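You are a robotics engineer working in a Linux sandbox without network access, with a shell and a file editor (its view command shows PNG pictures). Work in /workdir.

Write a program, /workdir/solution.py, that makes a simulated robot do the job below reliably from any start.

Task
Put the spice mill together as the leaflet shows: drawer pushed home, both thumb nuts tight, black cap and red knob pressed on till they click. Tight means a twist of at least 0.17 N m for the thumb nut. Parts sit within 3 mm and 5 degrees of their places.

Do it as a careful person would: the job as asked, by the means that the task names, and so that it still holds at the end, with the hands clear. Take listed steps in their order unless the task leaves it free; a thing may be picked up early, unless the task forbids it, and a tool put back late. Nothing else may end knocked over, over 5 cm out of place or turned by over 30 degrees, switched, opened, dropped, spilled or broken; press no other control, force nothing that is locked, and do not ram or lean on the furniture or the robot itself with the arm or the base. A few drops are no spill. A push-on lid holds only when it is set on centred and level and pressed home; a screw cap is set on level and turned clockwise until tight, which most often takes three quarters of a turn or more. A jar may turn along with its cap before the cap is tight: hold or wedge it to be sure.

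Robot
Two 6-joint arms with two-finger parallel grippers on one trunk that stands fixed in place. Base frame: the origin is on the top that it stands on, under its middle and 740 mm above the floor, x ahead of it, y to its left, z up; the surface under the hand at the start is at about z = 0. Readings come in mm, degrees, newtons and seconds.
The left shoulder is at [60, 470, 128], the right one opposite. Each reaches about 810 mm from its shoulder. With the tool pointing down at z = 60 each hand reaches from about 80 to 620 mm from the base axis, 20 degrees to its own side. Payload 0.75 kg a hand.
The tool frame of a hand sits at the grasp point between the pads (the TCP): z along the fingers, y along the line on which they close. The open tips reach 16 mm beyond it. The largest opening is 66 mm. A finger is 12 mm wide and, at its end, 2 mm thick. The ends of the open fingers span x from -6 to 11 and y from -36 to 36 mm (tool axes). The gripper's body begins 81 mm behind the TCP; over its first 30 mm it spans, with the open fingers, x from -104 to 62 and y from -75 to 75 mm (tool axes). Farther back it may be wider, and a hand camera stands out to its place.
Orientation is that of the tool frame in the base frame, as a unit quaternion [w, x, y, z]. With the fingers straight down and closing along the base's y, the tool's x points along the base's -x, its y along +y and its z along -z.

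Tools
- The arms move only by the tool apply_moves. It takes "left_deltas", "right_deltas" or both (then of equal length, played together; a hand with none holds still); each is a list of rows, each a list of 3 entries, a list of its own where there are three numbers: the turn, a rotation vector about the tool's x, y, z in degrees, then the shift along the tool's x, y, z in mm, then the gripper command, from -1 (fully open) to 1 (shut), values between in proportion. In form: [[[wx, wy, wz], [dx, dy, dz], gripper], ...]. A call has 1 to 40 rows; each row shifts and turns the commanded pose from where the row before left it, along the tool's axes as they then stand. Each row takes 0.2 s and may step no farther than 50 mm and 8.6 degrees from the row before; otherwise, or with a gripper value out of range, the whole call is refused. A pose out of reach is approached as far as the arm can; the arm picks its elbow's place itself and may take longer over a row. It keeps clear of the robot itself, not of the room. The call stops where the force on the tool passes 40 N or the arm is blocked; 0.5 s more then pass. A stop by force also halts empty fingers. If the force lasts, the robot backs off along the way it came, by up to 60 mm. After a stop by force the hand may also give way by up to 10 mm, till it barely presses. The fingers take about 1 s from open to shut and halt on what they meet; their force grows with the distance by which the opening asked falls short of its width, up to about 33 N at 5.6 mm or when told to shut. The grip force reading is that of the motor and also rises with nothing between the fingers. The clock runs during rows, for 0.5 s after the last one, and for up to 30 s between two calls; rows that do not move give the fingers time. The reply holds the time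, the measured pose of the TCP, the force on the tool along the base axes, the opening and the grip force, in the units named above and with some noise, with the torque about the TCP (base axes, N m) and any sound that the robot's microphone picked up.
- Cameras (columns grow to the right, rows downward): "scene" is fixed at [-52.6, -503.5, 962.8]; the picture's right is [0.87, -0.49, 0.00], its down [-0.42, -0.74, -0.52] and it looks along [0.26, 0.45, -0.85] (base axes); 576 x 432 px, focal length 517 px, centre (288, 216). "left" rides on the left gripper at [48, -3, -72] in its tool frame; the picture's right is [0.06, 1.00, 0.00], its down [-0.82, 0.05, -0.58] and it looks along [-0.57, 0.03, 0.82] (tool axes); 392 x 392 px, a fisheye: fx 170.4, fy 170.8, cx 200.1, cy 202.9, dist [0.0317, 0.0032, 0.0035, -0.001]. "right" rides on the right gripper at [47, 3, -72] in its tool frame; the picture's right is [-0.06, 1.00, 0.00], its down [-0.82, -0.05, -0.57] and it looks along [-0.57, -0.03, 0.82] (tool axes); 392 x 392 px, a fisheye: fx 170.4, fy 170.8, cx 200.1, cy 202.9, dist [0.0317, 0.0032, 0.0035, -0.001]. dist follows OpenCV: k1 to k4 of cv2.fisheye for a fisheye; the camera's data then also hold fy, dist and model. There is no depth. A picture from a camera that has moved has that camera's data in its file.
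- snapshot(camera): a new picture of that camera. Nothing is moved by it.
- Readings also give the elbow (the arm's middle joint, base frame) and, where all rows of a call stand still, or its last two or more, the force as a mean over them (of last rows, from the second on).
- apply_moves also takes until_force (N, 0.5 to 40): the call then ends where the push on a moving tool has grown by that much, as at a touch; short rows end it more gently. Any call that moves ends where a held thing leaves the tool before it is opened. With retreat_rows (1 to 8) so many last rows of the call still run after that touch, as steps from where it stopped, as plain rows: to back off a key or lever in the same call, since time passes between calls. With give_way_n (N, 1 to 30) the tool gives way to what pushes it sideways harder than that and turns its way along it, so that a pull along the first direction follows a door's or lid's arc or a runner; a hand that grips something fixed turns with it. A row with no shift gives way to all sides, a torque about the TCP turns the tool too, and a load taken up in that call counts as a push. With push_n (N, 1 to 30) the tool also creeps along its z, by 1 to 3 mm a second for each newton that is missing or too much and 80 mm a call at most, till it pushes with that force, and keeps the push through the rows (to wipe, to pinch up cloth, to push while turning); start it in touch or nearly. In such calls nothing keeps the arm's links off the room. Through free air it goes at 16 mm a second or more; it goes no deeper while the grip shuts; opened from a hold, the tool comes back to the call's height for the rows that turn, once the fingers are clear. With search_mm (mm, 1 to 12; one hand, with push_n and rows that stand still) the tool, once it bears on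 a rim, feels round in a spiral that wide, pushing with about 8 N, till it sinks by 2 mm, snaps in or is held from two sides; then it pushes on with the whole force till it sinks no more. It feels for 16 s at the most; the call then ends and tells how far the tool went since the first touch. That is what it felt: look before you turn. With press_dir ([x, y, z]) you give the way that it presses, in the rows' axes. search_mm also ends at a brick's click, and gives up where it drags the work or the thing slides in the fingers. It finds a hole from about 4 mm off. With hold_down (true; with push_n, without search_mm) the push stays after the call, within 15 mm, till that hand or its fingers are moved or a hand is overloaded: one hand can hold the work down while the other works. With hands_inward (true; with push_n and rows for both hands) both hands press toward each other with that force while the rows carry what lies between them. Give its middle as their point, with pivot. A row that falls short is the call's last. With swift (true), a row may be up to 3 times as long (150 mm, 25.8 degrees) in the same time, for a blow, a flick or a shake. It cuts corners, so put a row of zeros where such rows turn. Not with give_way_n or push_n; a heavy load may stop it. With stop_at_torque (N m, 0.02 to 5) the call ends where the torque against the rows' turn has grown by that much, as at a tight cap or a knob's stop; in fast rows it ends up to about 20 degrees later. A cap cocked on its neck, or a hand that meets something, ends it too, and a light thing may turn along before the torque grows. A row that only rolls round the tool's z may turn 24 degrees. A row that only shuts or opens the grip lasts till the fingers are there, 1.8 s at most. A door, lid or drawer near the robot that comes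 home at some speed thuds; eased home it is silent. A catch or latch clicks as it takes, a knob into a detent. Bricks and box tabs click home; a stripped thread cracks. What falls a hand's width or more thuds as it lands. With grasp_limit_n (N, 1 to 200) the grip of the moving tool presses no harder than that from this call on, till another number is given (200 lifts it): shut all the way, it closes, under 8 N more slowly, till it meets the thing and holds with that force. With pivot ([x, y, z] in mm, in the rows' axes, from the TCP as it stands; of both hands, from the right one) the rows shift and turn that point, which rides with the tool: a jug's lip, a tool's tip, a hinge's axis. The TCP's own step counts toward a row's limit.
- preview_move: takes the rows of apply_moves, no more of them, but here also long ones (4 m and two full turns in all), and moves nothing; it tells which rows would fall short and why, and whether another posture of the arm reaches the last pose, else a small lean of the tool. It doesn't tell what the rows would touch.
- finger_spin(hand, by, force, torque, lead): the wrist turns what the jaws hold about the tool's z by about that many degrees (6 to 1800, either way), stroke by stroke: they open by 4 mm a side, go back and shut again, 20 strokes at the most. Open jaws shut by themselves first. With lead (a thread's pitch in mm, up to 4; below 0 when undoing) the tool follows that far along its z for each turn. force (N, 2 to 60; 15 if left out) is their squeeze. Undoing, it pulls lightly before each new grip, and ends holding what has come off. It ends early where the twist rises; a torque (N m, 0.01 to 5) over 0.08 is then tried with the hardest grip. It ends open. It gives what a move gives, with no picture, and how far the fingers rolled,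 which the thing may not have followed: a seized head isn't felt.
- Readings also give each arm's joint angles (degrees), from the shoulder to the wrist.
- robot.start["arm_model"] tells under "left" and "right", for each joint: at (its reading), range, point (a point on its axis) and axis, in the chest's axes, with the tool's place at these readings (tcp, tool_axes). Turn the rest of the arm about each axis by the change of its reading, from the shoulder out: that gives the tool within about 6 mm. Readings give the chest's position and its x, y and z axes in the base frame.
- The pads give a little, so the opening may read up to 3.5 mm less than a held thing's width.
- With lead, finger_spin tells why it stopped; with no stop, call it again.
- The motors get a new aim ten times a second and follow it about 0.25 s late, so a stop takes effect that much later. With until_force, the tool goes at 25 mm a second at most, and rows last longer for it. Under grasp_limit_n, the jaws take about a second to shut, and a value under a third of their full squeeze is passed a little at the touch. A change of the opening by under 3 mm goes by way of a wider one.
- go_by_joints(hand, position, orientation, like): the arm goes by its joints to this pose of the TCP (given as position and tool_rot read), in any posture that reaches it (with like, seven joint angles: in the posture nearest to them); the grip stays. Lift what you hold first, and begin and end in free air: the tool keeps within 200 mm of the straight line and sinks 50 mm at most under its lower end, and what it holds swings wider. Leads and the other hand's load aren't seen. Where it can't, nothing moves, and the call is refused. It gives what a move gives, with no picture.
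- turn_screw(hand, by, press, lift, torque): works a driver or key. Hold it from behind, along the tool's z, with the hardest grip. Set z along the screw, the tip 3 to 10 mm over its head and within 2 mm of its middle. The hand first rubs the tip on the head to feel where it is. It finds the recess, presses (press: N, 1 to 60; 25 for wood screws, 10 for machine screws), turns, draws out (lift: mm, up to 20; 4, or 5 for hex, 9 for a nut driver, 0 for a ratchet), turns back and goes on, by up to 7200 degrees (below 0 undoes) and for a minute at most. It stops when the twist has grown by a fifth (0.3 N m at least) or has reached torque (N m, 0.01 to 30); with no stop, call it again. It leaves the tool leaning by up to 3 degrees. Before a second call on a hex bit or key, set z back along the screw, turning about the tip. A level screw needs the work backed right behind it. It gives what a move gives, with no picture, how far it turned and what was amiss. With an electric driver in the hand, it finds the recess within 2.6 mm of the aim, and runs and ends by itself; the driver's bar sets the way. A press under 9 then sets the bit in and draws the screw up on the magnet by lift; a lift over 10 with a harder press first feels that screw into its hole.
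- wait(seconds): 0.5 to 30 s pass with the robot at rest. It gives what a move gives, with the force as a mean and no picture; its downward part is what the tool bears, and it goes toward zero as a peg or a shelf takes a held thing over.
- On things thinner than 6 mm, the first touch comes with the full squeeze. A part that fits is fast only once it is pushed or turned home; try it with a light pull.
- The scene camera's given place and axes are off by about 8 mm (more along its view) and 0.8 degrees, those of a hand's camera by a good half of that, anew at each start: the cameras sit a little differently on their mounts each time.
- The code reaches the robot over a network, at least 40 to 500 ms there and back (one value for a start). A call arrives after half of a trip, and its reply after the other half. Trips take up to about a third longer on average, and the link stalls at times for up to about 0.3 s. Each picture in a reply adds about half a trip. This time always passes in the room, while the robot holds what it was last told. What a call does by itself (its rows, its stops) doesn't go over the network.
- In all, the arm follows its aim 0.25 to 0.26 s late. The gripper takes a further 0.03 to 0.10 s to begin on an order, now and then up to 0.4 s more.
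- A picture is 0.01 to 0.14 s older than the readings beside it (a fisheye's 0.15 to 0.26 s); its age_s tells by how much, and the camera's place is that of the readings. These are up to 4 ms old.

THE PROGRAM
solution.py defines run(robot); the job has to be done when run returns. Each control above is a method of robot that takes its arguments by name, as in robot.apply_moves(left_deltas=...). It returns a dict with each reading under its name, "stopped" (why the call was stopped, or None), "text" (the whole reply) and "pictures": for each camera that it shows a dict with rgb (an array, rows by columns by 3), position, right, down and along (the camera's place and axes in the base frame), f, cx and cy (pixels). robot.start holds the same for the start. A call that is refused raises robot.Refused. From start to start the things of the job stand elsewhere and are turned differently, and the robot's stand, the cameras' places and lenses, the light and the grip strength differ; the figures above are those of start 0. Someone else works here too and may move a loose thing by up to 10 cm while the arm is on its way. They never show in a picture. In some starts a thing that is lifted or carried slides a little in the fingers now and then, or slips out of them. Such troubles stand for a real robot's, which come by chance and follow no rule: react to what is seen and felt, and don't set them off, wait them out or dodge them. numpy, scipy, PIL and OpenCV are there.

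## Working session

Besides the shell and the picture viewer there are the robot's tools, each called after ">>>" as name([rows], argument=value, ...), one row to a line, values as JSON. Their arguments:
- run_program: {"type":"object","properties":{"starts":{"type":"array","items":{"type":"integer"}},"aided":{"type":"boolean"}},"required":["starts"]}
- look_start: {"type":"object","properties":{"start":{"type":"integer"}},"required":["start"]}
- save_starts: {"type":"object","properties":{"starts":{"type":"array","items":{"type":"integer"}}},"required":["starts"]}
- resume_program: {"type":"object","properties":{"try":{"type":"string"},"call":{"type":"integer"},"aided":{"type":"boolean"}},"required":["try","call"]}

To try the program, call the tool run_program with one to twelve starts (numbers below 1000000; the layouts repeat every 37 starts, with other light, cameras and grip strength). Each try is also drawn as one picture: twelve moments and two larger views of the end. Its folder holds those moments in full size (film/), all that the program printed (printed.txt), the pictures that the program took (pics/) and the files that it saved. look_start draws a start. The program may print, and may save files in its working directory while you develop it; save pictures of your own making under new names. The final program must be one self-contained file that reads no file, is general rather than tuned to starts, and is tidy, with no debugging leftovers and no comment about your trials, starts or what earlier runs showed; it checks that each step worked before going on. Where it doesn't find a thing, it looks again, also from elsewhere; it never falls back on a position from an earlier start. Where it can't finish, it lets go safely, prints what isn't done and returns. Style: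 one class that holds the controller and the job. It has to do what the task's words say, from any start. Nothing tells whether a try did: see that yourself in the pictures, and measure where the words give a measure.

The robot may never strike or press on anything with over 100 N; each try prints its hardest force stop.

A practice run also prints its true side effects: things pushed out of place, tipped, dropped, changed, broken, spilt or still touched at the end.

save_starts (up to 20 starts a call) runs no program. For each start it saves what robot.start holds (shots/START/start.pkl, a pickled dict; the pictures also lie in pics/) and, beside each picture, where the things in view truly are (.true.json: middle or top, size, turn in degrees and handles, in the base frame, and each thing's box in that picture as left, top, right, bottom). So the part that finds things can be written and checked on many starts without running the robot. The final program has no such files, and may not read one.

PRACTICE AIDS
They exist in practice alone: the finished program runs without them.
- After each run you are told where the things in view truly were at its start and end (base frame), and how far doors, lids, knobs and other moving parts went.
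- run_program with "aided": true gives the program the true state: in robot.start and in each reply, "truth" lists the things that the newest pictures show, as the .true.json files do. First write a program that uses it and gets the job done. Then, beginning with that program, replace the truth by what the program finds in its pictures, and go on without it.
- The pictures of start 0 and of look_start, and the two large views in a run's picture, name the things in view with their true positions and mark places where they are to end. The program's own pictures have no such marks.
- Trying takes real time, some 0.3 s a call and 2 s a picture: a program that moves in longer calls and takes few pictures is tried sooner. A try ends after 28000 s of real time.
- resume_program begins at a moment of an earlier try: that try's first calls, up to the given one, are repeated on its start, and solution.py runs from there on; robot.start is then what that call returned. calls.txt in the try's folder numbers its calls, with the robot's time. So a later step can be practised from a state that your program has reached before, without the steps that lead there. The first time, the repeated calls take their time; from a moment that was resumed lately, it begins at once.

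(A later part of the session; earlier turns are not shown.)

```bash
cd /workdir && cat src/a_geom.py src/b_shape.py src/c_arm.py src/e_hand.py
```

```text
"""Puts the spice mill together in the order of its leaflet.

Lengths are in mm and angles in degrees; a pose is a 4 x 4 matrix. The parts are
found by fitting the edges of their models to the hand cameras' pictures.
"""
from types import SimpleNamespace as Record

import cv2
import numpy as np
from scipy.optimize import least_squares
from scipy.spatial.transform import Rotation

X, Y, Z = np.eye(3)
norm = np.linalg.norm


# ---------------------------------------------------------------- geometry

def unit(v):
    return v / np.maximum(norm(v, axis=-1, keepdims=True), 1e-9)


def rot(vector):
    vector = np.radians(np.asarray(vector, float))
    if vector.ndim == 1:
        return cv2.Rodrigues(vector)[0]
    return Rotation.from_rotvec(vector).as_matrix()


def rotvec(matrix):
    return np.degrees(Rotation.from_matrix(matrix[..., :3, :3]).as_rotvec())


def pose(position=(0, 0, 0), rotation=np.eye(3)):
    out = np.zeros(np.shape(position)[:-1] + (4, 4))
    out[..., :3, :3], out[..., :3, 3], out[..., 3, 3] = rotation, position, 1
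    return out


def shift(x=0.0, y=0.0, z=0.0):
    return pose((x, y, z))


def turn(vector, about=(0, 0, 0)):
    rotation = rot(vector)
    return pose(about - rotation @ about, rotation)


def inv(frame):
    back = np.swapaxes(frame[..., :3, :3], -1, -2)
    return pose(-(back @ frame[..., :3, 3:])[..., 0], back)


def apply(frame, points):
    """Points of a frame in the outer frame; a stack of frames gives a stack of results."""
    origin = frame[:3, 3] if frame.ndim == 2 else frame[:, None, :3, 3]
    return np.asarray(points, float) @ np.swapaxes(frame[..., :3, :3], -1, -2) + origin


def nudge(frame, step, about=(0, 0, 0)):
    """Shifts by step[:3] and turns by step[3:] round a point of the frame, in outer axes."""
    return shift(*step[:3]) @ turn(step[3:], apply(frame, about)) @ frame


def angle(a, b):
    return float(np.degrees(np.arccos(np.clip(unit(a) @ unit(b), -1, 1))))


def swing(a, b):
    """The shortest rotation vector that takes direction a to direction b."""
    return unit(np.cross(a, b)) * angle(a, b)


def heading(v):
    return float(np.degrees(np.arctan2(v[1], v[0])))


def wrap(degrees, period=360.0):
    return (degrees + period / 2) % period - period / 2


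def hand_rotation(yaw, lean=0.0):
    """Fingers down; the hand camera looks toward yaw, and the fingers lean that way."""
    return rot(Z * yaw) @ rot(-Y * lean) @ np.diag([-1.0, 1.0, -1.0])


def between(a, b, share):
    return pose(a[:3, 3] + share * (b - a)[:3, 3],
                rot(share * rotvec(b[:3, :3] @ a[:3, :3].T)) @ a[:3, :3])


def tilt_of(frame):
    return angle(frame[:3, 2], Z)


# ---------------------------------------------------------------- shapes

def box(x, y, z, cut=False, edges=True, mouth=Z):
    """A block; one that is cut out of the solids before it is open toward mouth."""
    low, high = np.array([x, y, z], float).T
    return Record(kind='box', low=low, high=high, cut=cut, edges=edges, beyond=30 * cut * mouth)


def lathe(profile, at=(0, 0), cut=False, edges=True, axis=2):
    """A solid of revolution from (height, radius) pairs; it runs along z, or along y."""
    frame = shift(at[0], at[1]) if axis == 2 else shift(at[0], 0, at[1]) @ turn(-90 * X)
    return Record(kind='lathe', profile=np.array(profile, float), frame=frame, cut=cut,
                  edges=edges)


def rod(radius, low, high, **more):
    return lathe([(low, radius), (high, radius)], **more)


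def depth_in(solid, points):
    """About how far the points lie inside a solid; below zero outside."""
    if solid.kind == 'box':
        d = np.minimum(points - (solid.low + np.minimum(solid.beyond, 0)),
                       solid.high + np.maximum(solid.beyond, 0) - points)
        return np.minimum(np.minimum(d[..., 0], d[..., 1]), d[..., 2])
    local = apply(inv(solid.frame), points)
    heights, radii = solid.profile.T
    z = local[..., 2]
    across = np.interp(z, heights, radii) - np.hypot(local[..., 0], local[..., 1])
    return np.minimum(across, np.minimum(z - heights[0], heights[-1] + 30 * solid.cut - z))


def depth_in_shape(form, points):
    depth = np.full(points.shape[:-1], -1e3)
    for solid in form.solids:
        inside = depth_in(solid, points)
        if solid.cut:
            depth = np.minimum(depth, -inside - 0.01)
        else:
            depth = np.maximum(depth, inside)
    return depth


def shape(solids, spacing=5.0, probes=30):
    """Samples the creases of the solids, and notes the cones whose outline depends on the view."""
    points, tangents, cones, corners = [], [], [], []
    for solid in solids:
        if solid.kind == 'box':
            ends = (solid.low, solid.high)
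            corners += ends
            for a in range(3 * solid.edges):
                b, c = (a + 1) % 3, (a + 2) % 3
                count = int(round((solid.high[a] - solid.low[a]) / spacing))
                for i, j in ((0, 0), (0, 1), (1, 0), (1, 1)):
                    line = np.zeros((count, 3))
                    line[:, a] = np.interp(np.arange(count) + 0.5, (0, count),
                                           (solid.low[a], solid.high[a]))
                    line[:, b], line[:, c] = ends[i][b], ends[j][c]
                    points.append(line)
                    tangents.append(np.tile(np.eye(3)[a], (count, 1)))
            continue
        profile, widest = solid.profile, solid.profile[:, 1].max()
        corners += list(apply(solid.frame, [(-widest, -widest, profile[0, 0]),
                                            (widest, widest, profile[-1, 0])]))
        if not solid.edges:
            continue
        slopes = np.arctan2(*np.diff(profile, axis=0).T[::-1])
        bends = np.abs(np.diff(np.r_[np.pi / 2, slopes, -np.pi / 2]))
        for (z, r), bend in zip(profile, bends):
            if bend > np.radians(32) and r > 1:
                a = np.linspace(0, 2 * np.pi, max(10, int(2 * np.pi * r / spacing)), False)
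                ring = np.c_[r * np.cos(a), r * np.sin(a), np.full(len(a), z)]
                points.append(apply(solid.frame, ring))
                tangents.append(np.c_[-np.sin(a), np.cos(a), 0 * a] @ solid.frame[:3, :3].T)
        for (z0, r0), (z1, r1) in zip(profile, profile[1:]):
            if not solid.cut and z1 - z0 > 0.5:
                count = max(1, int(round(np.hypot(z1 - z0, r1 - r0) / spacing * 1.5)))
                along = (np.arange(count) + 0.5) / count
                cones.append((solid.frame, z0 + along * (z1 - z0), r0 + along * (r1 - r0),
                              (r1 - r0) / (z1 - z0)))
    low, high = np.min(corners, axis=0), np.max(corners, axis=0)
    form = Record(solids=solids, cones=cones, low=low, high=high, middle=(low + high) / 2,
                  reach=norm(high - low) / 2, spacing=spacing,
                  probes=np.linspace(0, 1, probes) ** 1.4)
    points = np.vstack(points or [np.zeros((0, 3))])
    tangents = np.vstack(tangents or [np.zeros((0, 3))])
    keep = np.abs(depth_in_shape(form, points)) < 0.1
    form.points, form.tangents = points[keep], tangents[keep]
    cloud = np.random.default_rng(0).uniform(low, high, (1500, 3))
    form.core = cloud[np.argsort(-depth_in_shape(form, cloud))[:60]]
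    return form


def edges_seen_from(form, eye):
    """Crease and outline points with their tangents; the eye is given in the shape's frame."""
    points, tangents = [form.points], [form.tangents]
    for frame, z, r, slope in form.cones:
        e = apply(inv(frame), eye)
        cosine = (r[0] + slope * (e[2] - z[0])) / max(np.hypot(e[0], e[1]), 1e-6)
        if abs(cosine) < 1:
            for side in (-1, 1):
                a = np.arctan2(e[1], e[0]) + side * np.arccos(cosine)
                out = np.array([np.cos(a), np.sin(a), 0.0])
                points.append(apply(frame, r[:, None] * out + z[:, None] * Z))
                tangents.append(np.tile(frame[:3, :3] @ unit(slope * out + Z), (len(z), 1)))
    return np.vstack(points), np.vstack(tangents)


def hidden_by(form, points, eye):
    """Which points the shape hides from the eye; all in the shape's frame."""
    way = eye - points
    length = norm(way, axis=1)
    way = way / length[:, None]
    safe = np.where(np.abs(way) < 1e-9, 1e-9, way)
    a, b = (form.low - points) / safe, (form.high - points) / safe
    first = np.maximum(np.minimum(a, b).max(1), 0.4)
    last = np.minimum(np.maximum(a, b).min(1), length)
    hidden = np.zeros(len(points), bool)
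    through = np.flatnonzero(last > first)
    if len(through):
        t = first[through, None] + (last - first)[through, None] * form.probes
        samples = points[through, None] + t[..., None] * way[through, None]
        hidden[through] = (depth_in_shape(form, samples) > 0.15).any(1)
    return hidden


# ---------------------------------------------------------------- arm kinematics

UPPER_ARM = np.array([59.55, 0.0, 300.0])
FOREARM = 300.0
WRIST_TO_TCP = 199.7
JOINT_LOW = np.array([-150.0, -100.0, 16.0, -150.0, 8.0, -174.0])
JOINT_HIGH = np.array([150.0, 69.0, 170.0, 150.0, 123.0, 174.0])
FLANGE_TO_TOOL = np.array([[0.0, 0.0, 1.0], [0.0, 1.0, 0.0], [-1.0, 0.0, 0.0]])


def arm_chain(shoulder, q):
    """The elbow, the wrist and the tool's pose; joints are counted as on the right arm."""
    q = np.asarray(q, float).T[..., None]
    upper = rot(Z * q[0]) @ rot(Y * q[1])
    fore = upper @ rot(Y * (q[2] - 90))
    tool = fore @ rot(X * q[3]) @ rot(Y * q[4]) @ rot(X * q[5]) @ FLANGE_TO_TOOL
    elbow = shoulder + upper @ UPPER_ARM
    wrist = elbow + FOREARM * fore[..., 0]
    return elbow, wrist, pose(wrist + WRIST_TO_TCP * tool[..., 2], tool)


def solve_arm(shoulder, tool):
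    """Joint angles with the elbow up and the wrist bent down; None when out of reach."""
    wrist = tool[:3, 3] - WRIST_TO_TCP * tool[:3, 2] - shoulder
    out, span, upper = np.hypot(wrist[0], wrist[1]), norm(wrist), norm(UPPER_ARM)
    if not 60 < span < upper + FOREARM:
        return None
    crook = np.degrees(np.arctan2(UPPER_ARM[0], UPPER_ARM[2]))
    rise = np.arccos((upper ** 2 + span ** 2 - FOREARM ** 2) / (2 * upper * span))
    bend = np.arccos((span ** 2 - upper ** 2 - FOREARM ** 2) / (2 * upper * FOREARM))
    q0 = heading(wrist)
    q1 = np.degrees(np.arctan2(out, wrist[2]) - rise) - crook
    q2 = np.degrees(bend) + crook
    m = (rot(Z * q0) @ rot(Y * (q1 + q2 - 90))).T @ tool[:3, :3] @ FLANGE_TO_TOOL.T
    hand = np.degrees([np.arctan2(m[1, 0], -m[2, 0]), np.arccos(np.clip(m[0, 0], -1, 1)),
                       np.arctan2(m[0, 1], m[0, 2])])
    return np.array([q0, q1, q2, *hand])


# ---------------------------------------------------------------- the hand

TIP = 16.0
PAD_X, PAD_Z = 3.5, 10.0
FINGER_LINES = (((8.5, 0, 16), (-1.1, 0, 16), 6), ((-1.1, 0, 16), (-24, 6.33, -47.1), 24),
                ((8.5, 2.28, 16), (16.74, 18.87, -24.1), 16))
FINGER_CORNERS = np.array([(8.5, 0, 16), (-1.1, 0, 16), (8.5, 2.3, 16), (-27, 6.5, -56),
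                           (-20, 8, -80), (20, 23, -36), (30, 24, -45), (33, 24, -55),
                           (30, 5, -47), (20, 26, -80)])


def finger_edges(width):
    """The fingers' outline as the hand camera sees it, in the tool's frame."""
    points, tangents = [], []
    for side in (-1, 1):
        for a, b, count in FINGER_LINES:
            a, b = ((np.array(p) + Y * width / 2) * (1, side, 1) for p in (a, b))
            along = (np.arange(count)[:, None] + 0.7) / (count + 0.4)
            points.append(a + along * (b - a))
            tangents.append(np.tile(unit(b - a), (count, 1)))
    return Record(points=np.vstack(points), tangents=np.vstack(tangents), cones=[], solids=[],
                  low=np.zeros(3), high=np.zeros(3))


def mask_fingers(view, mount, width):
    """Marks the fingers and the gripper's body as not free in a hand camera's view."""
    taken = np.zeros(view.free.shape, np.uint8)
    along = np.linspace(0, 1, 8)[:, None, None, None]
    for side in (-1, 1):
        corners = (FINGER_CORNERS + Y * width / 2) * (1, side, 1)
        filled = (corners[:, None] * along + corners[None] * (1 - along)).reshape(-1, 3)
        pixels = project(view.lens, apply(inv(mount), filled))
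        cv2.fillConvexPoly(taken, cv2.convexHull(np.round(pixels).astype(np.int32)), 1)
    taken[335:] = 1
    view.free = view.free * (cv2.dilate(taken, np.ones((5, 5), np.uint8)) == 0)
    view.fields = {}


def find_mount(views, nominal):
    """The camera's true seat on the hand, from views that show the fingers."""
    forms = [finger_edges(view.width) for view in views]
    offsets = np.stack(np.meshgrid(*[np.arange(-13, 14, 1.0)] * 3), -1).reshape(-1, 3)
    score = -0.0002 * (offsets ** 2).sum(1)
    for view, form in zip(views, forms):
        pixels, normals, _ = image_normals(view.lens,
                                           apply(inv(nominal), form.points - offsets[:, None]),
                                           (form.tangents @ nominal[:3, :3])[None])
        score = score + edge_support(view, pixels, normals, 1.0).mean(1)
    found = fit_edges([(view, form, ()) for view, form in zip(views, forms)],
                      lambda x: [inv(nudge(nominal, x))] * len(views),
                      (12, 12, 12, 1, 1, 1), (2, 1.5, 1.2, 1.2),
                      np.r_[offsets[score.argmax()], 0, 0, 0])
    return nudge(nominal, found.x), found.score


def hand_balls(width):
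    """Balls (x, y, z, radius) that fill the hand, in the tool's frame."""
    balls = []
    for z in (14.5, 11, 7, 2, -4, -12, -22, -33, -45, -58, -70):
        back = min(TIP - z, 66)
        radius = min(1.15 + 0.157 * back, 10)
        low, high = -1.1 - 0.363 * back + radius, 8.5 + 0.2 * back - radius
        high += 9 * (z < -40)
        for x in np.linspace(low, high, 2 + int((high - low) / radius / 1.6)):
            balls += [(x, side * (width / 2 + 0.1 * back + radius), z, radius) for side in (-1, 1)]
    balls += [(x, y, -92, 15) for x in (-20, 0, 20) for y in np.linspace(-62, 62, 8)]
    balls += [(x, y, -76, 10) for x in (-14, 14) for y in np.linspace(-60, 60, 7)]
    balls += [(52, 0, -78, 13), (38, 0, -88, 10), (-80, 0, -128, 30), (-50, 0, -130, 22),
              (0, 0, -125, 34), (0, 0, -160, 36), (0, 0, -200, 40)]
    balls = np.array(balls, float)
    balls[:, 3] += 0.04 * np.maximum(-balls[:, 2], 0)
    return balls
```

```bash
cd /workdir && cat src/d_vis.py src/f_parts.py
```

```text
# ---------------------------------------------------------------- pictures

def lens_of(picture):
    k = np.asarray(picture.get('dist', np.zeros(4)), float)
    return Record(focal=np.array([picture['f'], picture.get('fy', picture['f'])]), k=k,
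                  centre=np.array([picture['cx'], picture['cy']]),
                  fisheye=picture.get('model') == 'fisheye')


def bent(lens, theta):
    if not lens.fisheye:
        return np.tan(np.minimum(theta, 1.5))
    k, t = lens.k, theta * theta
    return theta * (1 + t * (k[0] + t * (k[1] + t * (k[2] + t * k[3]))))


def project(lens, points):
    """Pixels of points given in the camera's frame."""
    r = np.hypot(points[..., 0], points[..., 1]) + 1e-9
    scale = bent(lens, np.minimum(np.arctan2(r, points[..., 2]), 1.7)) / r
    return points[..., :2] * scale[..., None] * lens.focal + lens.centre


def rays(lens, pixels):
    """Unit directions of pixels in the camera's frame."""
    flat = (np.asarray(pixels, float) - lens.centre) / lens.focal
    r = norm(flat, axis=-1, keepdims=True) + 1e-9
    table = np.linspace(0, 1.5, 600)
    theta = np.interp(r, bent(lens, table), table)
    return np.concatenate([flat / r * np.sin(theta), np.cos(theta)], -1)


def sample(image, pixels):
    """Bilinear values of an image at an array of pixels; zero outside."""
    flat = pixels.reshape(-1, 2).astype(np.float32)
    count = len(flat)
    flat = np.vstack([flat, np.zeros((-count % 512 or 512, 2), np.float32)])
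    values = cv2.remap(image, flat.reshape(-1, 512, 2), None, cv2.INTER_LINEAR)
    values = values.reshape(len(flat), -1)[:count]
    return values.reshape(pixels.shape[:-1] + image.shape[2:])


def prepare(picture):
    """A view: a picture's colours and gradients, with its lens."""
    rgb = picture['rgb'].astype(np.float32) / 255
    lab = cv2.cvtColor(rgb, cv2.COLOR_RGB2Lab)
    soft = cv2.GaussianBlur(lab, (0, 0), 0.6)
    gx = cv2.Scharr(soft, cv2.CV_32F, 1, 0) / 32
    gy = cv2.Scharr(soft, cv2.CV_32F, 0, 1) / 32
    tensor = np.dstack([(gx * gx - gy * gy).sum(2), 2 * (gx * gy).sum(2),
                        (gx * gx + gy * gy).sum(2)])
    lens = lens_of(picture)
    rows, columns = np.indices(lab.shape[:2])
    radius = np.hypot(columns - lens.centre[0], rows - lens.centre[1])
    free = (radius < 192 if lens.fisheye else radius >= 0).astype(np.float32)
    return Record(rgb=rgb, lab=lab, gx=gx, gy=gy, tensor=tensor, lens=lens, free=free, fields={})


def edge_field(view, blur):
    """Edge direction, as a doubled angle, weighted by how clear the edge is."""
    if blur not in view.fields:
        field = view.tensor[..., :2] / (view.tensor[..., 2:] + 4.0) * view.free[..., None]
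        view.fields[blur] = cv2.GaussianBlur(field, (0, 0), blur) if blur else field
    return view.fields[blur]


def visible_edges(view, form, place, covers=(), most=None):
    """Edge points and tangents of a shape at a place in the camera's frame that show there."""
    eye = inv(place)[:3, 3]
    points, tangents = edges_seen_from(form, eye)
    if most:
        keep = slice(None, None, 1 + len(points) // most)
    else:
        keep = sample(view.free, project(view.lens, apply(place, points))) > 0.9
    points, tangents = points[keep], tangents[keep]
    keep = ~hidden_by(form, points, eye)
    for other, other_place in covers:
        back = inv(other_place)
        keep[keep] = ~hidden_by(other, apply(back @ place, points[keep]), back[:3, 3])
    return points[keep], tangents[keep]


def image_normals(lens, points, tangents):
    """Pixels and edge normals for points and tangents in the camera's frame, and how much
    of the tangent's length shows."""
    pixels = project(lens, points)
    along = project(lens, points + 0.1 * tangents) - pixels
    length = norm(along, axis=-1)
    shown = length * norm(points, axis=-1) / (0.1 * lens.focal[0])
    along = along / np.maximum(length, 1e-9)[..., None]
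    return pixels, np.stack([along[..., 1], -along[..., 0]], -1), np.minimum(shown, 1)


def edge_support(view, pixels, normals, blur):
    """From -1 to 1: whether the picture has an edge there that runs the same way."""
    field = sample(edge_field(view, blur), pixels)
    nx, ny = normals[..., 0], normals[..., 1]
    return field[..., 0] * (nx * nx - ny * ny) + field[..., 1] * 2 * nx * ny


def outline_scores(view, form, places, blur, covers=()):
    """For a stack of like places in the camera's frame: the edges' support, and their count."""
    points, tangents = visible_edges(view, form, places[0], covers, 120)
    _, normals, shown = image_normals(view.lens, apply(places[0], points),
                                      tangents @ places[0][:3, :3].T)
    pixels = project(view.lens, apply(places, points).astype(np.float32))
    return (edge_support(view, pixels, normals, blur) @ shown, sample(view.free, pixels) @ shown)


def edge_peaks(view, pixels, normals, reach):
    """Offsets and strengths of the edges that cross each normal within reach."""
    offsets = np.arange(-np.ceil(reach), np.ceil(reach) + 0.1, 0.5)
    at = pixels[:, None] + offsets[:, None] * normals[:, None]
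    gx, gy = sample(view.gx, at), sample(view.gy, at)
    nx, ny = normals[:, 0, None, None], normals[:, 1, None, None]
    across = ((gx * nx + gy * ny) ** 2).sum(2)
    along = ((gx * ny - gy * nx) ** 2).sum(2)
    size = np.sqrt(across)
    before, here, after = size[:, :-2], size[:, 1:-1], size[:, 2:]
    where = offsets[1:-1] + 0.25 * (after - before) / np.maximum(2 * here - before - after, 1e-6)
    clear = np.maximum(across - 3 * along, 0) / (across + 3.0) * (size / (size + 6.0)) ** 0.5
    peak = (here > before) & (here >= after)
    return np.where(peak, where, 0), clear[:, 1:-1] * peak * sample(view.free, at)[:, 1:-1]


def evidence(view, form, place, covers=()):
    """How much of a shape's outline the picture bears out, by length and in every direction."""
    points, tangents = visible_edges(view, form, place, covers)
    if len(points) < 10:
        return 0.0
    pixels, normals, shown = image_normals(view.lens, apply(place, points),
                                           tangents @ place[:3, :3].T)
    where, strength = edge_peaks(view, pixels, normals, 3)
    support = (strength * np.exp(-0.5 * (where / 0.9) ** 2)).max(1)
    scale = view.lens.focal[0] / norm(apply(place, form.middle))
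    step = form.spacing * scale
    apart = pixels[:, None] - pixels
    crowd = np.exp(-0.5 * (((apart * normals).sum(2) / 1.2) ** 2 + (norm(apart, axis=2) / step) ** 2))
    length = 2.5 * step / crowd.sum(1) * np.minimum(1, 2 * shown)
    spread = (normals.T * length) @ normals + 1e-6 * np.eye(2)
    weakest = np.linalg.eigvals(np.linalg.solve(spread, (normals.T * length * support) @ normals))
    return float(length @ (support - 0.12) / (3.2 * scale * (form.high - form.low).sum())
                 + 0.4 * weakest.real.min())


def fit_edges(items, layout, sigma, reaches=(4, 3, 2, 1.5, 1.2), start=None):
    """Finds the numbers x for which the models' edges best lie on those in the pictures.

    items are (view, shape, covers); layout(x) gives each item's place in its camera's
    frame, covers are (shape, place) in the same frame, and sigma is the spread of x round zero.
    """
    sigma = np.asarray(sigma, float)
    x = np.zeros(len(sigma)) if start is None else np.array(start, float)
    prior = np.diag(sigma ** -2.0)
    steps = np.diag(np.minimum(sigma, 1.0) * 0.02)
    edges, information, support, counts = None, prior, [], []
    for stage, reach in enumerate(reaches):
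        places = layout(x)
        if stage % 2 == 0:
            edges = [visible_edges(view, form, place, covers)
                     for (view, form, covers), place in zip(items, places)]
        moved = [layout(x + step) for step in steps]
        slopes, wheres, strengths, counts = [], [], [], []
        for i, ((view, _, _), (points, tangents)) in enumerate(zip(items, edges)):
            inside = apply(places[i], points)
            pixels, normals, shown = image_normals(view.lens, inside,
                                                   tangents @ places[i][:3, :3].T)
            others = np.array([apply(m[i], points) for m in moved])
            slopes.append(((project(view.lens, others) - pixels) * normals).sum(2).T
                          / np.diag(steps))
            where, strength = edge_peaks(view, pixels, normals, 1.5 * reach + 1)
            wheres.append(where)
            strengths.append(strength * np.minimum(1, 1.5 * shown)[:, None])
            counts.append(len(points))
        slope, where, strength = np.vstack(slopes), np.vstack(wheres), np.vstack(strengths)
        change = np.zeros(len(x))
        for width in reach * np.array([1.0, 0.8, 0.65, 0.5, 0.5]):
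            miss = where - (slope @ change)[:, None]
            liking = strength * np.exp(-0.5 * (miss / width) ** 2)
            support = liking.max(1, initial=0)
            sharp = liking ** 3
            target = (sharp * where).sum(1) / (sharp.sum(1) + 1e-12)
            weight = support / max(0.6, width) ** 2
            information = (slope.T * weight) @ slope + prior
            change = np.linalg.solve(information, slope.T @ (weight * target) - prior @ x)
        x = x + change
    parts = np.split(support, np.cumsum(counts)[:-1])
    return Record(x=x, score=float(support.sum() / (len(support) + 5)), information=information,
                  scores=[float(p.sum() / (len(p) + 5)) for p in parts], counts=counts,
                  oddness=float(x @ prior @ x))


# ---------------------------------------------------------------- the things on the table

STUDS = (-42.0, 42.0)
CRANK_THROW = 69.0
LEAFLET_LEAN = 27.0
HOLDERS = {'spindle': shift(70, 75, 6), 'bridge': shift(-43, 15, 25)}

MILL = shape([box((-70, 70), (-115, 60), (0, 12)), box((-52, 52), (-52, 52), (12, 80)),
              box((-36, 36), (-52.05, -52), (57, 72)),
              box((-25, 25), (-25, 25), (74, 80), cut=True), rod(18, 52, 74, cut=True),
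              box((-29.7, 29.7), (-52, 44), (12, 52), cut=True, mouth=-Y),
              rod(8, 55, 63), rod(4.5, 57, 63, cut=True)]
             + [rod(6, 80, 126, at=(x, 0)) for x in STUDS]
             + [rod(3, 126, 148, at=(x, 0)) for x in STUDS], 5.0, 45)
WORKS_BOARD = shape([box((-120, 120), (-115, 115), (0, 17))], 9.0, 8)
CRANK_BOARD = shape([box((-100, 100), (-80, 80), (0, 10))], 7.0, 8)
LEAFLET = shape([box((-210, 210), (0, 1), (0, 297))], 12.0, 4)

DRAWER = shape([box((-27.7, 27.7), (-33.2, 55.5), (0, 35.5)),
                box((-29.4, 29.4), (-37.7, -33.2), (0, 35.5)),
                box((-23.9, 23.9), (-33.2, 51.8), (3.7, 35.5), cut=True),
                lathe([(-55, 4.5), (-52.3, 7.4), (-37.7, 3.2)], at=(0, 18.5), axis=1)], 4.0, 45)
RING = shape([rod(17, 0, 8), box((-24, 24), (-24, 24), (8, 14)), rod(18.5, 14, 26),
              rod(15, 0, 26, cut=True)], 3.0)
SPINDLE = shape([rod(4, 0, 8.5), lathe([(8.5, 13), (21, 13), (36.6, 6)]), rod(4.1, 36.6, 95.3),
                 box((-3, 3), (-3, 3), (95.3, 110.6)), rod(2.6, 110.6, 121)], 2.5)
HOPPER = shape([lathe([(0, 22.4), (10.5, 22.4), (27, 28.3), (45.5, 29)]),
                lathe([(0, 20.2), (10.5, 20.2), (27, 26.3), (45.5, 27.4)], cut=True)], 3.5, 60)
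BRIDGE = shape([box((-54, 54), (-11, 11), (0, 8)), rod(4.4, 0, 8, cut=True)]
               + [rod(3.4, 0, 8, at=(x, 0), cut=True) for x in STUDS], 3.0)
NUT = shape([rod(7, 0, 5), rod(12.3, 5, 14), rod(3, 0, 14, cut=True)], 2.0)
SPACER = shape([rod(9, 0, 17.5), rod(4.4, 0, 17.5, cut=True)], 2.0)
CRANK = shape([rod(10.5, 0, 15.5), box((0, CRANK_THROW), (-7.3, 7.3), (0, 4.7)),
               rod(7.3, 0, 4.7, at=(CRANK_THROW, 0)), rod(3.5, 4.7, 20.5, at=(CRANK_THROW, 0)),
               box((-3.2, 3.2), (-3.2, 3.2), (0, 15.5), cut=True)], 2.5)
KNOB = shape([lathe([(0, 9), (16, 9), (21, 12), (30.3, 12.6), (36, 8)]), rod(3.7, 0, 0.4)], 2.2)
CAP = shape([rod(8, 0, 14), lathe([(14, 6), (16, 1)], edges=False), rod(2.8, 0, 0.4)], 1.8)

MILL_BULK = shape([box((-54, 54), (-54, 54), (0, 82), edges=False),
                   box((-56, 56), (-28, 28), (82, 150), edges=False)], probes=8)
POLE = shape([rod(55, 0, 90, edges=False), rod(32, 90, 900, edges=False)])
ARM_BASE = shape([rod(105, 0, 25, edges=False), rod(75, 25, 170, edges=False)])
UNSURVEYED = shape([box((100, 900), (-900, 900), (0, 150), edges=False),
                    box((520, 900), (-900, 900), (0, 270), edges=False)])


def part_list():
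    """The parts in the leaflet's order.

    tone is the part's lightness, redness and yellowness against the table. seat is its place on
    the mill, and period the turn after which it fits again. It is held at grip, where it is width
    wide, with the hand turned by a multiple of grip_step from grip_yaw. stops are the heights
    over the seat at which it meets something.
    """
    def part(name, form, tone, seat, period, grip, width, stops, grip_yaw=0, grip_step=15):
        return Record(name=name, form=form, tone=tone, seat=shift(*seat), period=period,
                      stops=stops, grip=np.array(grip, float), width=width, grip_yaw=grip_yaw,
                      grip_step=grip_step, holder=HOLDERS.get(name), place=None, held=None,
                      seated=False)

    brass = (0.8, 0.09, 0.55)
    return [
        part('drawer', DRAWER, (0.88, 0.12, 0.24), (0, -14.3, 12), 360, (0, -14, 22), 55.4, (),
             90, 180),
        part('ring burr', RING, (0.72, 0.01, 0), (0, 0, 67), 90, (0, 0, 22.5), 37, (50, 14)),
        part('spindle', SPINDLE, (0.5, 0.09, 0.2), (0, 0, 56.5), 90, (0, 0, 101), 6, (35.5,), 0, 90),
        part('hopper', HOPPER, (0.45, 0.27, 0.45), (0, 0, 81), 0, (0, 0, 38), 57.5, (97.5, 12)),
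        part('bridge', BRIDGE, (0.47, 0.01, 0), (0, 0, 128), 180, (0, 0, 4), 22, (49.5, 20), 0, 180),
        part('thumb nut', NUT, brass, (STUDS[0], 0, 136), 0, (0, 0, 9.5), 24.6, (12,)),
        part('thumb nut', NUT, brass, (STUDS[1], 0, 136), 0, (0, 0, 9.5), 24.6, (12,)),
        part('spacer', SPACER, (1.3, 0.01, 0), (0, 0, 136), 0, (0, 0, 11), 18, (41.5,)),
        part('crank', CRANK, (0.9, 0.01, 0), (0, 0, 152), 360, (0, 0, 10), 21, (25.5,), 0, 180),
        part('red knob', KNOB, (0.67, 0.5, 0.18), (CRANK_THROW, 0, 156.7), 0, (0, 0, 26), 24.6, (16,)),
        part('black cap', CAP, (0.42, 0.01, 0), (0, 0, 167.5), 0, (0, 0, 9), 16, (10,))]


def opening_for(part):
    return min(max(part.width + 15, 24), 66)


def off_colour(part, tones):
    """How unlike the part's colour these tones are; about 1 is usual for the part itself."""
    light, red, yellow = part.tone
    return ((np.log(tones[..., 0] / light) / 0.35) ** 2 + ((tones[..., 1] - red) / 0.08) ** 2
            + ((tones[..., 2] - yellow) / (0.07 + 0.35 * yellow)) ** 2)
```

```bash
cd /workdir && cat src/g_move.py src/h_survey.py
```

```text
# ---------------------------------------------------------------- the controller

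FRICTION = np.array([0.15, 0.6, 0.36, 0.17, 0.2, 0.08])
TAKE_UP = np.array([0.8, 1.2, 0.9, 0.7, 0.7, 0.6])
RUN_UP = 14.0
GROUND_STEP = 3.0
GROUND = np.stack(np.meshgrid(np.arange(40, 620, GROUND_STEP), np.arange(-560, 570, GROUND_STEP),
                              [0.0], indexing='ij'), -1)[:, :, 0]
APPROACH = 45.0
LEANS = (0, 10, 20, 30, 40, -10, -20, -30)
DRAWER_ENTRY, DRAWER_LEFT_OUT = 99.0, 54.0
NUT_GAP = 33.0
PARK = (290, 480, 270, 0, 0)
SURVEY = ((310, 430, 210, 0, 0), (440, 420, 200, 0, 0), (430, 260, 200, -15, 5),
          (310, 250, 200, -20, 0), (190, 270, 200, -70, 0), (210, 80, 210, -75, 10),
          (400, 110, 200, 0, 10), (340, 130, 210, -45, 30))


class Trouble(Exception):
    """A step did not work out; its message says why."""


class MillAssembler:
    """Drives both arms, keeps track of the things on the table and builds the mill."""

    def __init__(self, robot):
        self.robot = robot
        self.arms = [self.new_arm('left', 1), self.new_arm('right', -1)]
        self.fixtures = {'unsurveyed': Record(form=UNSURVEYED, place=pose())}
        self.parts = part_list()
        self.views = []
        self.random = np.random.default_rng(0)

    def new_arm(self, name, side):
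        start = self.robot.start
        arm = Record(name=name, side=side, shoulder=np.array([60.0, 470.0 * side, 128.0]),
                     offsets=np.zeros(6), base=pose(), grip=-1.0, holding=None, sense=np.ones(6))
        self.read(arm, start)
        arm.aim = arm.q + self.sag(arm, arm.q)
        picture = start['pictures'][name]
        axes = Rotation.from_matrix(np.array([picture[k] for k in ('right', 'down', 'along')]).T)
        arm.mount = (inv(arm_chain(arm.shoulder, arm.q)[2])
                     @ pose(picture['position'], axes.as_matrix()))
        return arm

    # ------------------------------------------------------------ readings and kinematics

    @staticmethod
    def read(arm, reply):
        mirror = np.array([-arm.side, 1, 1, -arm.side, 1, -arm.side])
        arm.q = np.delete(reply[arm.name + '_joint angles'], 2) * mirror
        w, x, y, z = reply[arm.name + '_tool_rot']
        tool = pose(reply[arm.name + '_position'], Rotation.from_quat([x, y, z, w]).as_matrix())
        q = solve_arm(arm.shoulder, tool)
        if q is not None and np.abs(q - arm.q).max() < 1:
            arm.q = (arm.q + q) / 2
        arm.width = reply[arm.name + '_width']
        arm.force = np.array(reply[arm.name + '_wrist_force'])
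        arm.torque = np.array(reply[arm.name + '_wrist_torque'])

    @staticmethod
    def sag(arm, q):
        """How far the joints' aims lie from the joints when they bear the arm's weight."""
        elbow, wrist, tool = arm_chain(np.zeros(3), q)
        elbow, wrist, tip = (np.hypot(p[..., 0], p[..., 1]) for p in (elbow, wrist, tool[..., 3]))
        weight = 0.6 * wrist + 0.4 * tip
        return np.stack([0 * tip, -0.0021 * weight, -0.0013 * (weight - elbow), 0 * tip,
                         -0.002 * (tip - wrist), 0 * tip], -1)

    @staticmethod
    def tool_at(arm, q=None):
        """Where the tool truly is, as far as the calibration knows."""
        return arm.base @ arm_chain(arm.shoulder, (arm.q if q is None else q) + arm.offsets)[2]

    @staticmethod
    def joints_for(arm, tool, spare=0.0):
        """Joint readings that put the tool there, or None; spare keeps off the limits."""
        q = solve_arm(arm.shoulder, inv(arm.base) @ tool)
        if q is None:
            return None
        q = q - arm.offsets
        return q if np.all((q > JOINT_LOW + spare) & (q < JOINT_HIGH - spare)) else None

    # ------------------------------------------------------------ keeping clear

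    def obstacles(self, arm, but=()):
        things = list(self.fixtures.values()) + self.parts
        found = [(thing.form, thing.place) for thing in things
                 if thing.place is not None and not any(thing is other for other in but)]
        return found + [(POLE, pose()), (ARM_BASE, shift(*arm.shoulder[:2]))]

    def clearance(self, arm, q, width, but=(), load=None):
        """For each row of joints, the least gap between the arm with its load and the room."""
        elbow, wrist, tool = arm_chain(arm.shoulder, q + arm.offsets)
        balls = hand_balls(width)
        if load is not None:
            balls = np.vstack([balls, np.c_[load, np.zeros(len(load))]])
        forearm = np.stack([wrist + (elbow - wrist) * k for k in (0.2, 0.4, 0.6)], 1)
        centres = apply(arm.base, np.concatenate([apply(tool, balls[:, :3]), forearm], 1))
        radii = np.r_[balls[:, 3], 40, 40, 40]
        gaps = np.minimum(centres[..., 2] - radii, 40)
        for form, place in self.obstacles(arm, but):
            near = norm(centres - apply(place, form.middle), axis=-1) - radii < form.reach + 40
            if near.any():
                gap = -depth_in_shape(form, apply(inv(place), centres[near]))
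                gaps[near] = np.minimum(gaps[near], gap - radii[np.nonzero(near)[1]])
        return gaps.min(1)

    def route(self, arm, goal):
        """Joint waypoints to the goal that keep well clear of everything, or None."""
        part = arm.holding
        load = None if part is None else apply(part.held, part.form.points[::4])
        ends = np.array([arm.q, goal])
        end_tips = self.tool_at(arm, ends)[:, :3, 3]
        end_gaps = self.clearance(arm, ends, arm.width, [part], load)

        def clear(way):
            path = self.in_steps(way, 2.0)
            tips = self.tool_at(arm, path)[:, None, :3, 3]
            need = end_gaps - 1.5 + 0.2 * norm((tips - end_tips) * (1, 1, 0.2), axis=2)
            gaps = self.clearance(arm, path, arm.width, [part], load)
            return np.all(gaps >= np.minimum(need.min(1), 22))

        if clear(ends):
            return [goal]
        outs, ins = ([way for way in self.ways_out(arm, q) if clear(way)] for q in ends)
        ways = [out + back[::-1] for out in outs for back in ins]
        ways.sort(key=lambda way: norm(np.diff(way, axis=0)[:, :3], axis=1).sum())
        return next((way[1:] for way in ways[:400] if clear(way)), None)

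    def ways_out(self, arm, q):
        """Straight ways up and aside from a posture, as joint waypoints."""
        tool = self.tool_at(arm, q)
        out = (tool[:3, 3] - arm.shoulder) * (1, 1, 0)
        inward = 360 * unit(out) - out
        offsets = [pull * inward + rise * Z for pull in (0, 0.4, 0.9) for rise in (40, 90, 150, 220)]
        offsets += [rot(Z * yaw) @ (70, 0, rise) for yaw in range(0, 360, 45) for rise in (5, 60)]
        yield [q]
        for offset in offsets:
            way = [self.joints_for(arm, shift(*offset * k) @ tool) for k in (0.25, 0.6, 1)]
            if not any(point is None for point in way):
                yield [q] + way

    @staticmethod
    def in_steps(way, most):
        legs = [np.linspace(a, b, 2 + int(np.abs(b - a).max() / most))[1:]
                for a, b in zip(way, way[1:])]
        return np.vstack([way[0]] + legs)

    # ------------------------------------------------------------ moving

    def send(self, arm, steps, **options):
        """Plays steps of the commanded pose; a number among them sets the fingers' opening."""
        rows = []
        for step in steps:
            if np.isscalar(step):
                arm.grip, step = float(np.clip(1 - step / 33, -1, 1)), pose()
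            rows.append([rotvec(step).tolist(), step[:3, 3].tolist(), arm.grip])
        for first in range(0, len(rows), 40):
            reply = self.robot.apply_moves(**{arm.name + '_deltas': rows[first:first + 40]},
                                           **options)
            self.read(arm, reply)
            if reply['stopped']:
                break
        return reply

    def steps_along(self, arm, way, stride):
        """Steps that take the joints along these waypoints, aiming ahead of their friction."""
        path = self.in_steps(way, 1.0)
        sags = self.sag(arm, path)
        lag, aims = arm.aim - path[0] - sags[0], [arm.aim]
        for q, move, sag in zip(path[1:], np.diff(path, axis=0), sags[1:]):
            taken_up = np.sign(move) * np.maximum(FRICTION, np.sign(move) * lag)
            lag = lag + (taken_up - lag) * np.minimum(1, np.abs(move) / 0.08)
            aims.append(q + sag + lag)
        aims = self.in_steps(aims, 0.5)
        poses = arm_chain(arm.shoulder, aims)[2]
        steps = inv(poses[:-1]) @ poses[1:]
        cost = np.cumsum(np.r_[0, np.maximum(norm(steps[:, :3, 3], axis=1) / stride,
                                             norm(rotvec(steps), axis=1) / 8.0) + 1e-9])
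        marks = np.linspace(0, cost[-1], int(np.ceil(cost[-1])) + 1)
        poses = arm_chain(arm.shoulder, np.array([np.interp(marks, cost, a) for a in aims.T]).T)[2]
        arm.aim = aims[-1]
        return list(inv(poses[:-1]) @ poses[1:])

    def follow(self, arm, way, stride=44.0, **options):
        way = [arm.q] + list(way)
        path = self.in_steps(way, 1.0)
        reply = self.send(arm, self.steps_along(arm, way, stride) + [pose()], **options)
        self.anchor_aim(arm, reply, arm.q - path[max(0, len(path) - 8)])
        return reply

    def anchor_aim(self, arm, reply, moved):
        """The aim of a joint that has just slid lies one friction ahead of it."""
        rest, slid = arm.q + self.sag(arm, arm.q), np.abs(moved) > 0.25
        if reply['stopped']:
            arm.aim = arm.q
        else:
            arm.aim = rest + np.where(slid, np.sign(moved) * FRICTION,
                                      np.clip(arm.aim - rest, -FRICTION - 0.3, FRICTION + 0.3))

    def travel(self, arm, tool):
        goal = self.joints_for(arm, tool)
        way = None if goal is None else self.route(arm, goal)
        if way is None:
            raise Trouble('no clear way for the %s hand' % arm.name)
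        if self.follow(arm, way)['stopped']:
            raise Trouble('the %s hand met something on its way' % arm.name)

    def line_to(self, arm, tool):
        here = self.tool_at(arm)
        count = 1 + int(norm((tool - here)[:3, 3]) / 8 + norm(rotvec(inv(here) @ tool)) / 4)
        way = [self.joints_for(arm, between(here, tool, (k + 1) / count)) for k in range(count)]
        if any(q is None for q in way):
            raise Trouble('the %s hand cannot reach there' % arm.name)
        return way

    def glide(self, arm, tool, stride=20.0, **options):
        return self.follow(arm, self.line_to(arm, tool), stride, **options)

    def reach(self, arm, tool, onward, within=0.7, point=(0, 0, 10)):
        """Comes to a pose with every joint turning the way it will when the hand goes onward.

        That takes up the joints' friction and play alike each time.
        """
        way = self.line_to(arm, shift(*-RUN_UP * onward) @ tool)
        goal = self.line_to(arm, tool)[-1]
        run = goal - way[-1]
        arm.sense = np.where(np.abs(run) > 0.25, np.sign(run), arm.sense)
        way[-1] = goal - arm.sense * np.maximum(np.abs(run), TAKE_UP)
        for _ in range(3):
            steps = self.steps_along(arm, [arm.q] + way, 25) + [pose()]
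            reply = self.send(arm, steps + self.steps_along(arm, [way[-1], goal], 8) + [pose()])
            self.anchor_aim(arm, reply, arm.sense)
            if reply['stopped']:
                raise Trouble('the %s hand met something' % arm.name)
            miss = apply(self.tool_at(arm), point) - apply(tool, point)
            self.note('   reach', miss)
            if norm(miss - 0.7 * (miss @ onward) * onward) < within:
                break
            way = way[-1:]

    def go_on(self, arm, tool, stride=5.0, **options):
        """Goes on from where reach ended, without turning a joint back by a little."""
        way = np.array(self.line_to(arm, tool))
        back = (way[-1] - arm.q) * arm.sense
        held = (back < 0) & (back > -0.15)
        way[:, held] = arm.q[held]
        return self.follow(arm, way, stride, **options)

    def stand(self, arm, x, y, z, yaw, lean):
        """Goes to a pose that is given for the left hand, mirrored for the right one."""
        self.travel(arm, pose((x, y * arm.side, z), hand_rotation(yaw * arm.side, lean)))

    def park(self, arm):
        x, y, z = PARK[:3]
        if norm(self.tool_at(arm)[:3, 3] - (x, y * arm.side, z)) > 40:
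            self.stand(arm, *PARK)

    def take_turn(self, arm):
        """Gets the other arm out of this one's way."""
        self.park(self.arms[arm is self.arms[0]])

    def set_opening(self, arm, width, **options):
        if abs(arm.grip - 1 + width / 33) > 0.01 or options:
            self.send(arm, [width], **options)

    def look(self, arm):
        """A view from the hand's camera, with the fingers masked."""
        view = prepare(self.robot.snapshot(camera=arm.name)['pictures'][arm.name])
        view.arm, view.q, view.width, view.sightings = arm, arm.q, arm.width, {}
        view.camera = self.tool_at(arm) @ arm.mount
        mask_fingers(view, arm.mount, arm.width)
        return view

    # ------------------------------------------------------------ surveying the table

    def tones(self, views, points, sharpness=10):
        """Lightness, redness and yellowness at points of the table, against its own grey."""
        total, weights = 0.0, 1e-9
        for view in views:
            inside = apply(inv(view.camera), points).astype(np.float32)
            pixels = project(view.lens, inside)
            weight = sample(view.free, pixels) * (200 / norm(inside, axis=-1)) ** sharpness
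            total = total + sample(view.rgb, pixels) / view.arm.grey * weight[..., None]
            weights = weights + weight
        r, g, b = np.moveaxis(total / weights[..., None], -1, 0) + 0.03
        tone = np.stack([(r + g + b) / 3, (r - g) / (r + g), (g - b) / (g + b)], -1)
        return np.where(weights[..., None] > 1e-6, tone, (1, 0, 0))

    @staticmethod
    def table_grey(views):
        colours = []
        for view in views:
            inside = apply(inv(view.camera), GROUND[::3, ::3].reshape(-1, 3))
            pixels = project(view.lens, inside)
            near = (sample(view.free, pixels) > 0.9) & (norm(inside, axis=1) < 380)
            colours.append(sample(view.rgb, pixels[near]))
        colours = np.vstack(colours)
        plain = np.ptp(colours, axis=1) < 0.3 * colours.max(1) - 0.02
        return np.median(colours[plain], axis=0)

    @staticmethod
    def best_rectangle(mask, form, yaws):
        """Where the shape's footprint best covers a mask of the ground grid."""
        span = np.arange(-60, 61) * GROUND_STEP
        window = np.stack(np.meshgrid(span, span, [form.middle[2]], indexing='ij'), -1)[:, :, 0]
        found = []
        for yaw in yaws:
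            gap = np.maximum(*np.moveaxis(np.abs(window @ rot(Z * yaw))[..., :2]
                                          - (form.high - form.low)[:2] / 2, -1, 0))
            kernel = (gap < 0) / (gap < 0).sum() - ((gap > 0) & (gap < 25)) / (gap < 25).sum() * 2
            score = cv2.filter2D(mask.astype(np.float32), -1, kernel, borderType=cv2.BORDER_CONSTANT)
            at = np.unravel_index(score.argmax(), score.shape)
            found.append((score[at], pose(GROUND[at], rot(Z * yaw)) @ shift(*-form.middle[:2])))
        return max(found, key=lambda entry: entry[0])

    def covers(self, camera, but=()):
        """The tall things that may hide others, in a camera's frame."""
        things = [self.fixtures.get('mill')] + [part for part in self.parts if part.seated]
        return [(thing.form, inv(camera) @ thing.place) for thing in things
                if thing is not None and not any(thing is other for other in but)]

    def support(self, views, form, places, blur, covered=False):
        """How well the pictures' edges bear out each of a stack of like places."""
        total, count = 0.0, 12.0
        for view in views:
            covers = self.covers(view.camera) if covered else ()
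            score, seen = outline_scores(view, form, inv(view.camera) @ places, blur, covers)
            total, count = total + score, count + 0.5 * (seen + seen.max())
        return total / count

    def home_in(self, views, form, place, spread, blur, tries=500):
        """Random search round a place, narrowing; spread is for shifts and turns."""
        for scale in (1.0, 0.55, 0.3):
            steps = self.random.normal(size=(tries, 6)) * spread * scale
            steps[0] = 0
            middle, turns = apply(place, form.middle), rot(steps[:, 3:])
            places = pose(middle + steps[:, :3] - turns @ middle, turns) @ place
            scores = self.support(views, form, places, round(max(0.7, blur * scale), 1))
            place = places[scores.argmax()]
        return place, scores.max()

    @staticmethod
    def nearest_views(views, point, count):
        """The views that show a point best."""
        def worth(view):
            inside = apply(inv(view.camera), point + 25 * np.vstack([np.eye(3), -np.eye(3)]))
            return np.mean(sample(view.free, project(view.lens, inside)) / norm(inside, axis=1))
        return [view for view in sorted(views, key=worth, reverse=True)[:count] if worth(view) > 0]

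    def sight(self, view, thing, slack):
        """Measures where a fixture lies in one view, for the calibration."""
        view.sightings.pop(thing.name, None)
        place, form = thing.place, thing.form
        if len(visible_edges(view, form, inv(view.camera) @ place)[0]) < 50:
            return
        if slack > 3:
            place, _ = self.home_in([view], form, place, slack * np.array([1, 1, .6, .12, .12, .2]),
                                    1.5 + slack / 6, 900)
        place = inv(view.camera) @ place
        found = fit_edges([(view, form, self.covers(view.camera, [thing]))],
                          lambda x: [nudge(place, x, form.middle)], (8, 8, 8, 3, 3, 3))
        if found.score > 0.22 and found.counts[0] >= 50:
            view.sightings[thing.name] = (nudge(place, found.x, form.middle), found.information)

    def calibrate(self):
        """Fits the arms' joint offsets and seats, and the fixtures' places, to all sightings."""
        names = list(self.fixtures)
        starts = [self.fixtures[name].place for name in names]
        seen = [(view, names.index(name), *sighting)
                for view in self.views for name, sighting in view.sightings.items()]
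        middles = np.array([self.fixtures[names[k]].form.middle for _, k, _, _ in seen])[:, None]
        measured = np.array([place for _, _, place, _ in seen])
        weights = []
        for (view, _, _, information), middle in zip(seen, apply(measured, middles)[:, 0]):
            lever = middle - apply(inv(view.arm.mount), -WRIST_TO_TCP * Z)
            play = np.vstack([np.radians(np.cross(np.eye(3), lever)).T, np.eye(3)]) * 0.4
            spread = 2 * np.linalg.inv(information) + play @ play.T + np.diag([.3] * 3 + [.01] * 3)
            weights.append(np.linalg.cholesky(np.linalg.inv(spread)).T)
        sigma = np.r_[np.tile((1, 1, 1, 2.2, 2.2, 2.2, 3, 3, 2, 0.3, 0.3), 2),
                      np.tile((200, 200, 50), len(names))]

        def misfit(x):
            for arm, values in zip(self.arms, x[:22].reshape(2, 11)):
                arm.offsets = values[:6]
                arm.base = shift(*values[6:9]) @ turn((*values[9:], 0), arm.shoulder)
            for name, start, (dx, dy, yaw) in zip(names, starts, x[22:].reshape(-1, 3)):
                self.fixtures[name].place = nudge(start, (dx, dy, 0, 0, 0, yaw))
            for arm in self.arms:
                views = [view for view in self.views if view.arm is arm]
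                for view, tool in zip(views, self.tool_at(arm, np.array([v.q for v in views]))):
                    view.camera = tool @ arm.mount
            model = (inv(np.array([view.camera for view, *_ in seen]))
                     @ np.array([self.fixtures[names[k]].place for _, k, _, _ in seen]))
            errors = np.c_[(apply(model, middles) - apply(measured, middles))[:, 0],
                           rotvec(model @ inv(measured))]
            errors = (np.array(weights) @ errors[..., None])[..., 0]
            errors *= (1 + (errors ** 2).sum(1, keepdims=True) / 10) ** -0.4
            return np.r_[errors.ravel(), x / sigma]

        guess = np.zeros(len(sigma))
        guess[:22] = np.concatenate([
            np.r_[arm.offsets, apply(arm.base, arm.shoulder) - arm.shoulder, rotvec(arm.base)[:2]]
            for arm in self.arms])
        errors = misfit(least_squares(misfit, guess, x_scale=sigma, max_nfev=25, ftol=1e-4).x)
        return np.sqrt((errors[:6 * len(seen)].reshape(-1, 6) ** 2).sum(1))

    def find_fixtures(self):
        """Finds the boards, the mill and the leaflet in the survey, and calibrates on them."""
        light, red, yellow = np.moveaxis(self.tones(self.views, GROUND + 12 * Z), -1, 0)
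        wood = (yellow > 0.1) & (light > 0.7)
        self.fixtures = {}
        for name, form, side in (('works board', WORKS_BOARD, 1), ('crank board', CRANK_BOARD, -1)):
            _, place = self.best_rectangle(wood & (GROUND[..., 1] * side > 40), form,
                                           range(-135, -44, 3))
            self.add_fixture(name, form, place, 12)
        self.calibrate()
        dark = (light < 0.7) & (np.abs(GROUND[..., 1]) < 280)
        _, place = self.best_rectangle(dark, MILL, range(0, 180, 10))
        centre = apply(place, MILL.middle * (1, 1, 0))
        self.add_fixture('mill', MILL, self.best_stance(
            MILL, [pose(centre, rot(Z * yaw)) @ shift(*-MILL.middle[:2]) for yaw in range(0, 360, 8)],
            28), 8)
        self.calibrate()
        stances = [pose((x, y, 0), rot(Z * yaw) @ rot(-X * LEAFLET_LEAN))
                   for x in (400, 460, 520) for y in range(-90, 211, 60) for yaw in (-93, -90, -87, -84)]
        self.add_fixture('leaflet', LEAFLET, self.best_stance(LEAFLET, stances, 30), 0)
        for view in self.views:
            for thing in self.fixtures.values():
                self.sight(view, thing, 4)
        return self.calibrate()

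    def add_fixture(self, name, form, place, slack):
        self.fixtures[name] = thing = Record(name=name, form=form, place=place)
        for view in self.nearest_views(self.views, apply(place, form.middle), 7 * (slack > 0)):
            self.sight(view, thing, slack)

    def scan(self, views, form, places, reach, step, blur=2.0):
        """Slides each of these places about on the table; gives scores and places, best first."""
        span = np.arange(-reach, reach + 0.1, step)
        slides = pose(np.stack(np.meshgrid(span, span, [0]), -1).reshape(-1, 3))
        slides = slides[np.argsort(norm(slides[:, :3, 3], axis=1))]
        found = []
        for place in places:
            scores = self.support(views, form, slides @ place, blur)
            found.append((scores.max(), slides[scores.argmax()] @ place))
        return sorted(found, key=lambda entry: -entry[0])

    def best_stance(self, form, places, reach):
        """The best of these upright places of a fixture."""
        middle = np.mean([apply(place, form.middle * (1, 1, 0)) for place in places], axis=0)
        views = self.nearest_views(self.views, middle, 5)
        found = [self.home_in(views, form, place, np.array([3, 3, 0, 0, 0, 3]), 2.0, 200)
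                 for _, place in self.scan(views, form, places, reach, 4)[:5]]
        return max(found, key=lambda entry: entry[1])[0]

    def look_around(self, arm):
        self.take_turn(arm)
        self.set_opening(arm, 66)
        views = []
        for stance in SURVEY:
            self.stand(arm, *stance)
            views.append(self.look(arm))
        return views

    def survey(self):
        for arm in self.arms:
            self.stand(arm, *PARK)
        for arm in self.arms:
            first = prepare(self.robot.start['pictures'][arm.name])
            first.width = self.robot.start[arm.name + '_width']
            self.set_opening(arm, 20)
            second = prepare(self.robot.snapshot(camera=arm.name)['pictures'][arm.name])
            second.width = arm.width
            arm.mount, _ = find_mount([first, second], arm.mount)
            self.views += self.look_around(arm)
            arm.grey = self.table_grey(self.views[-len(SURVEY):])
        self.find_fixtures()
```

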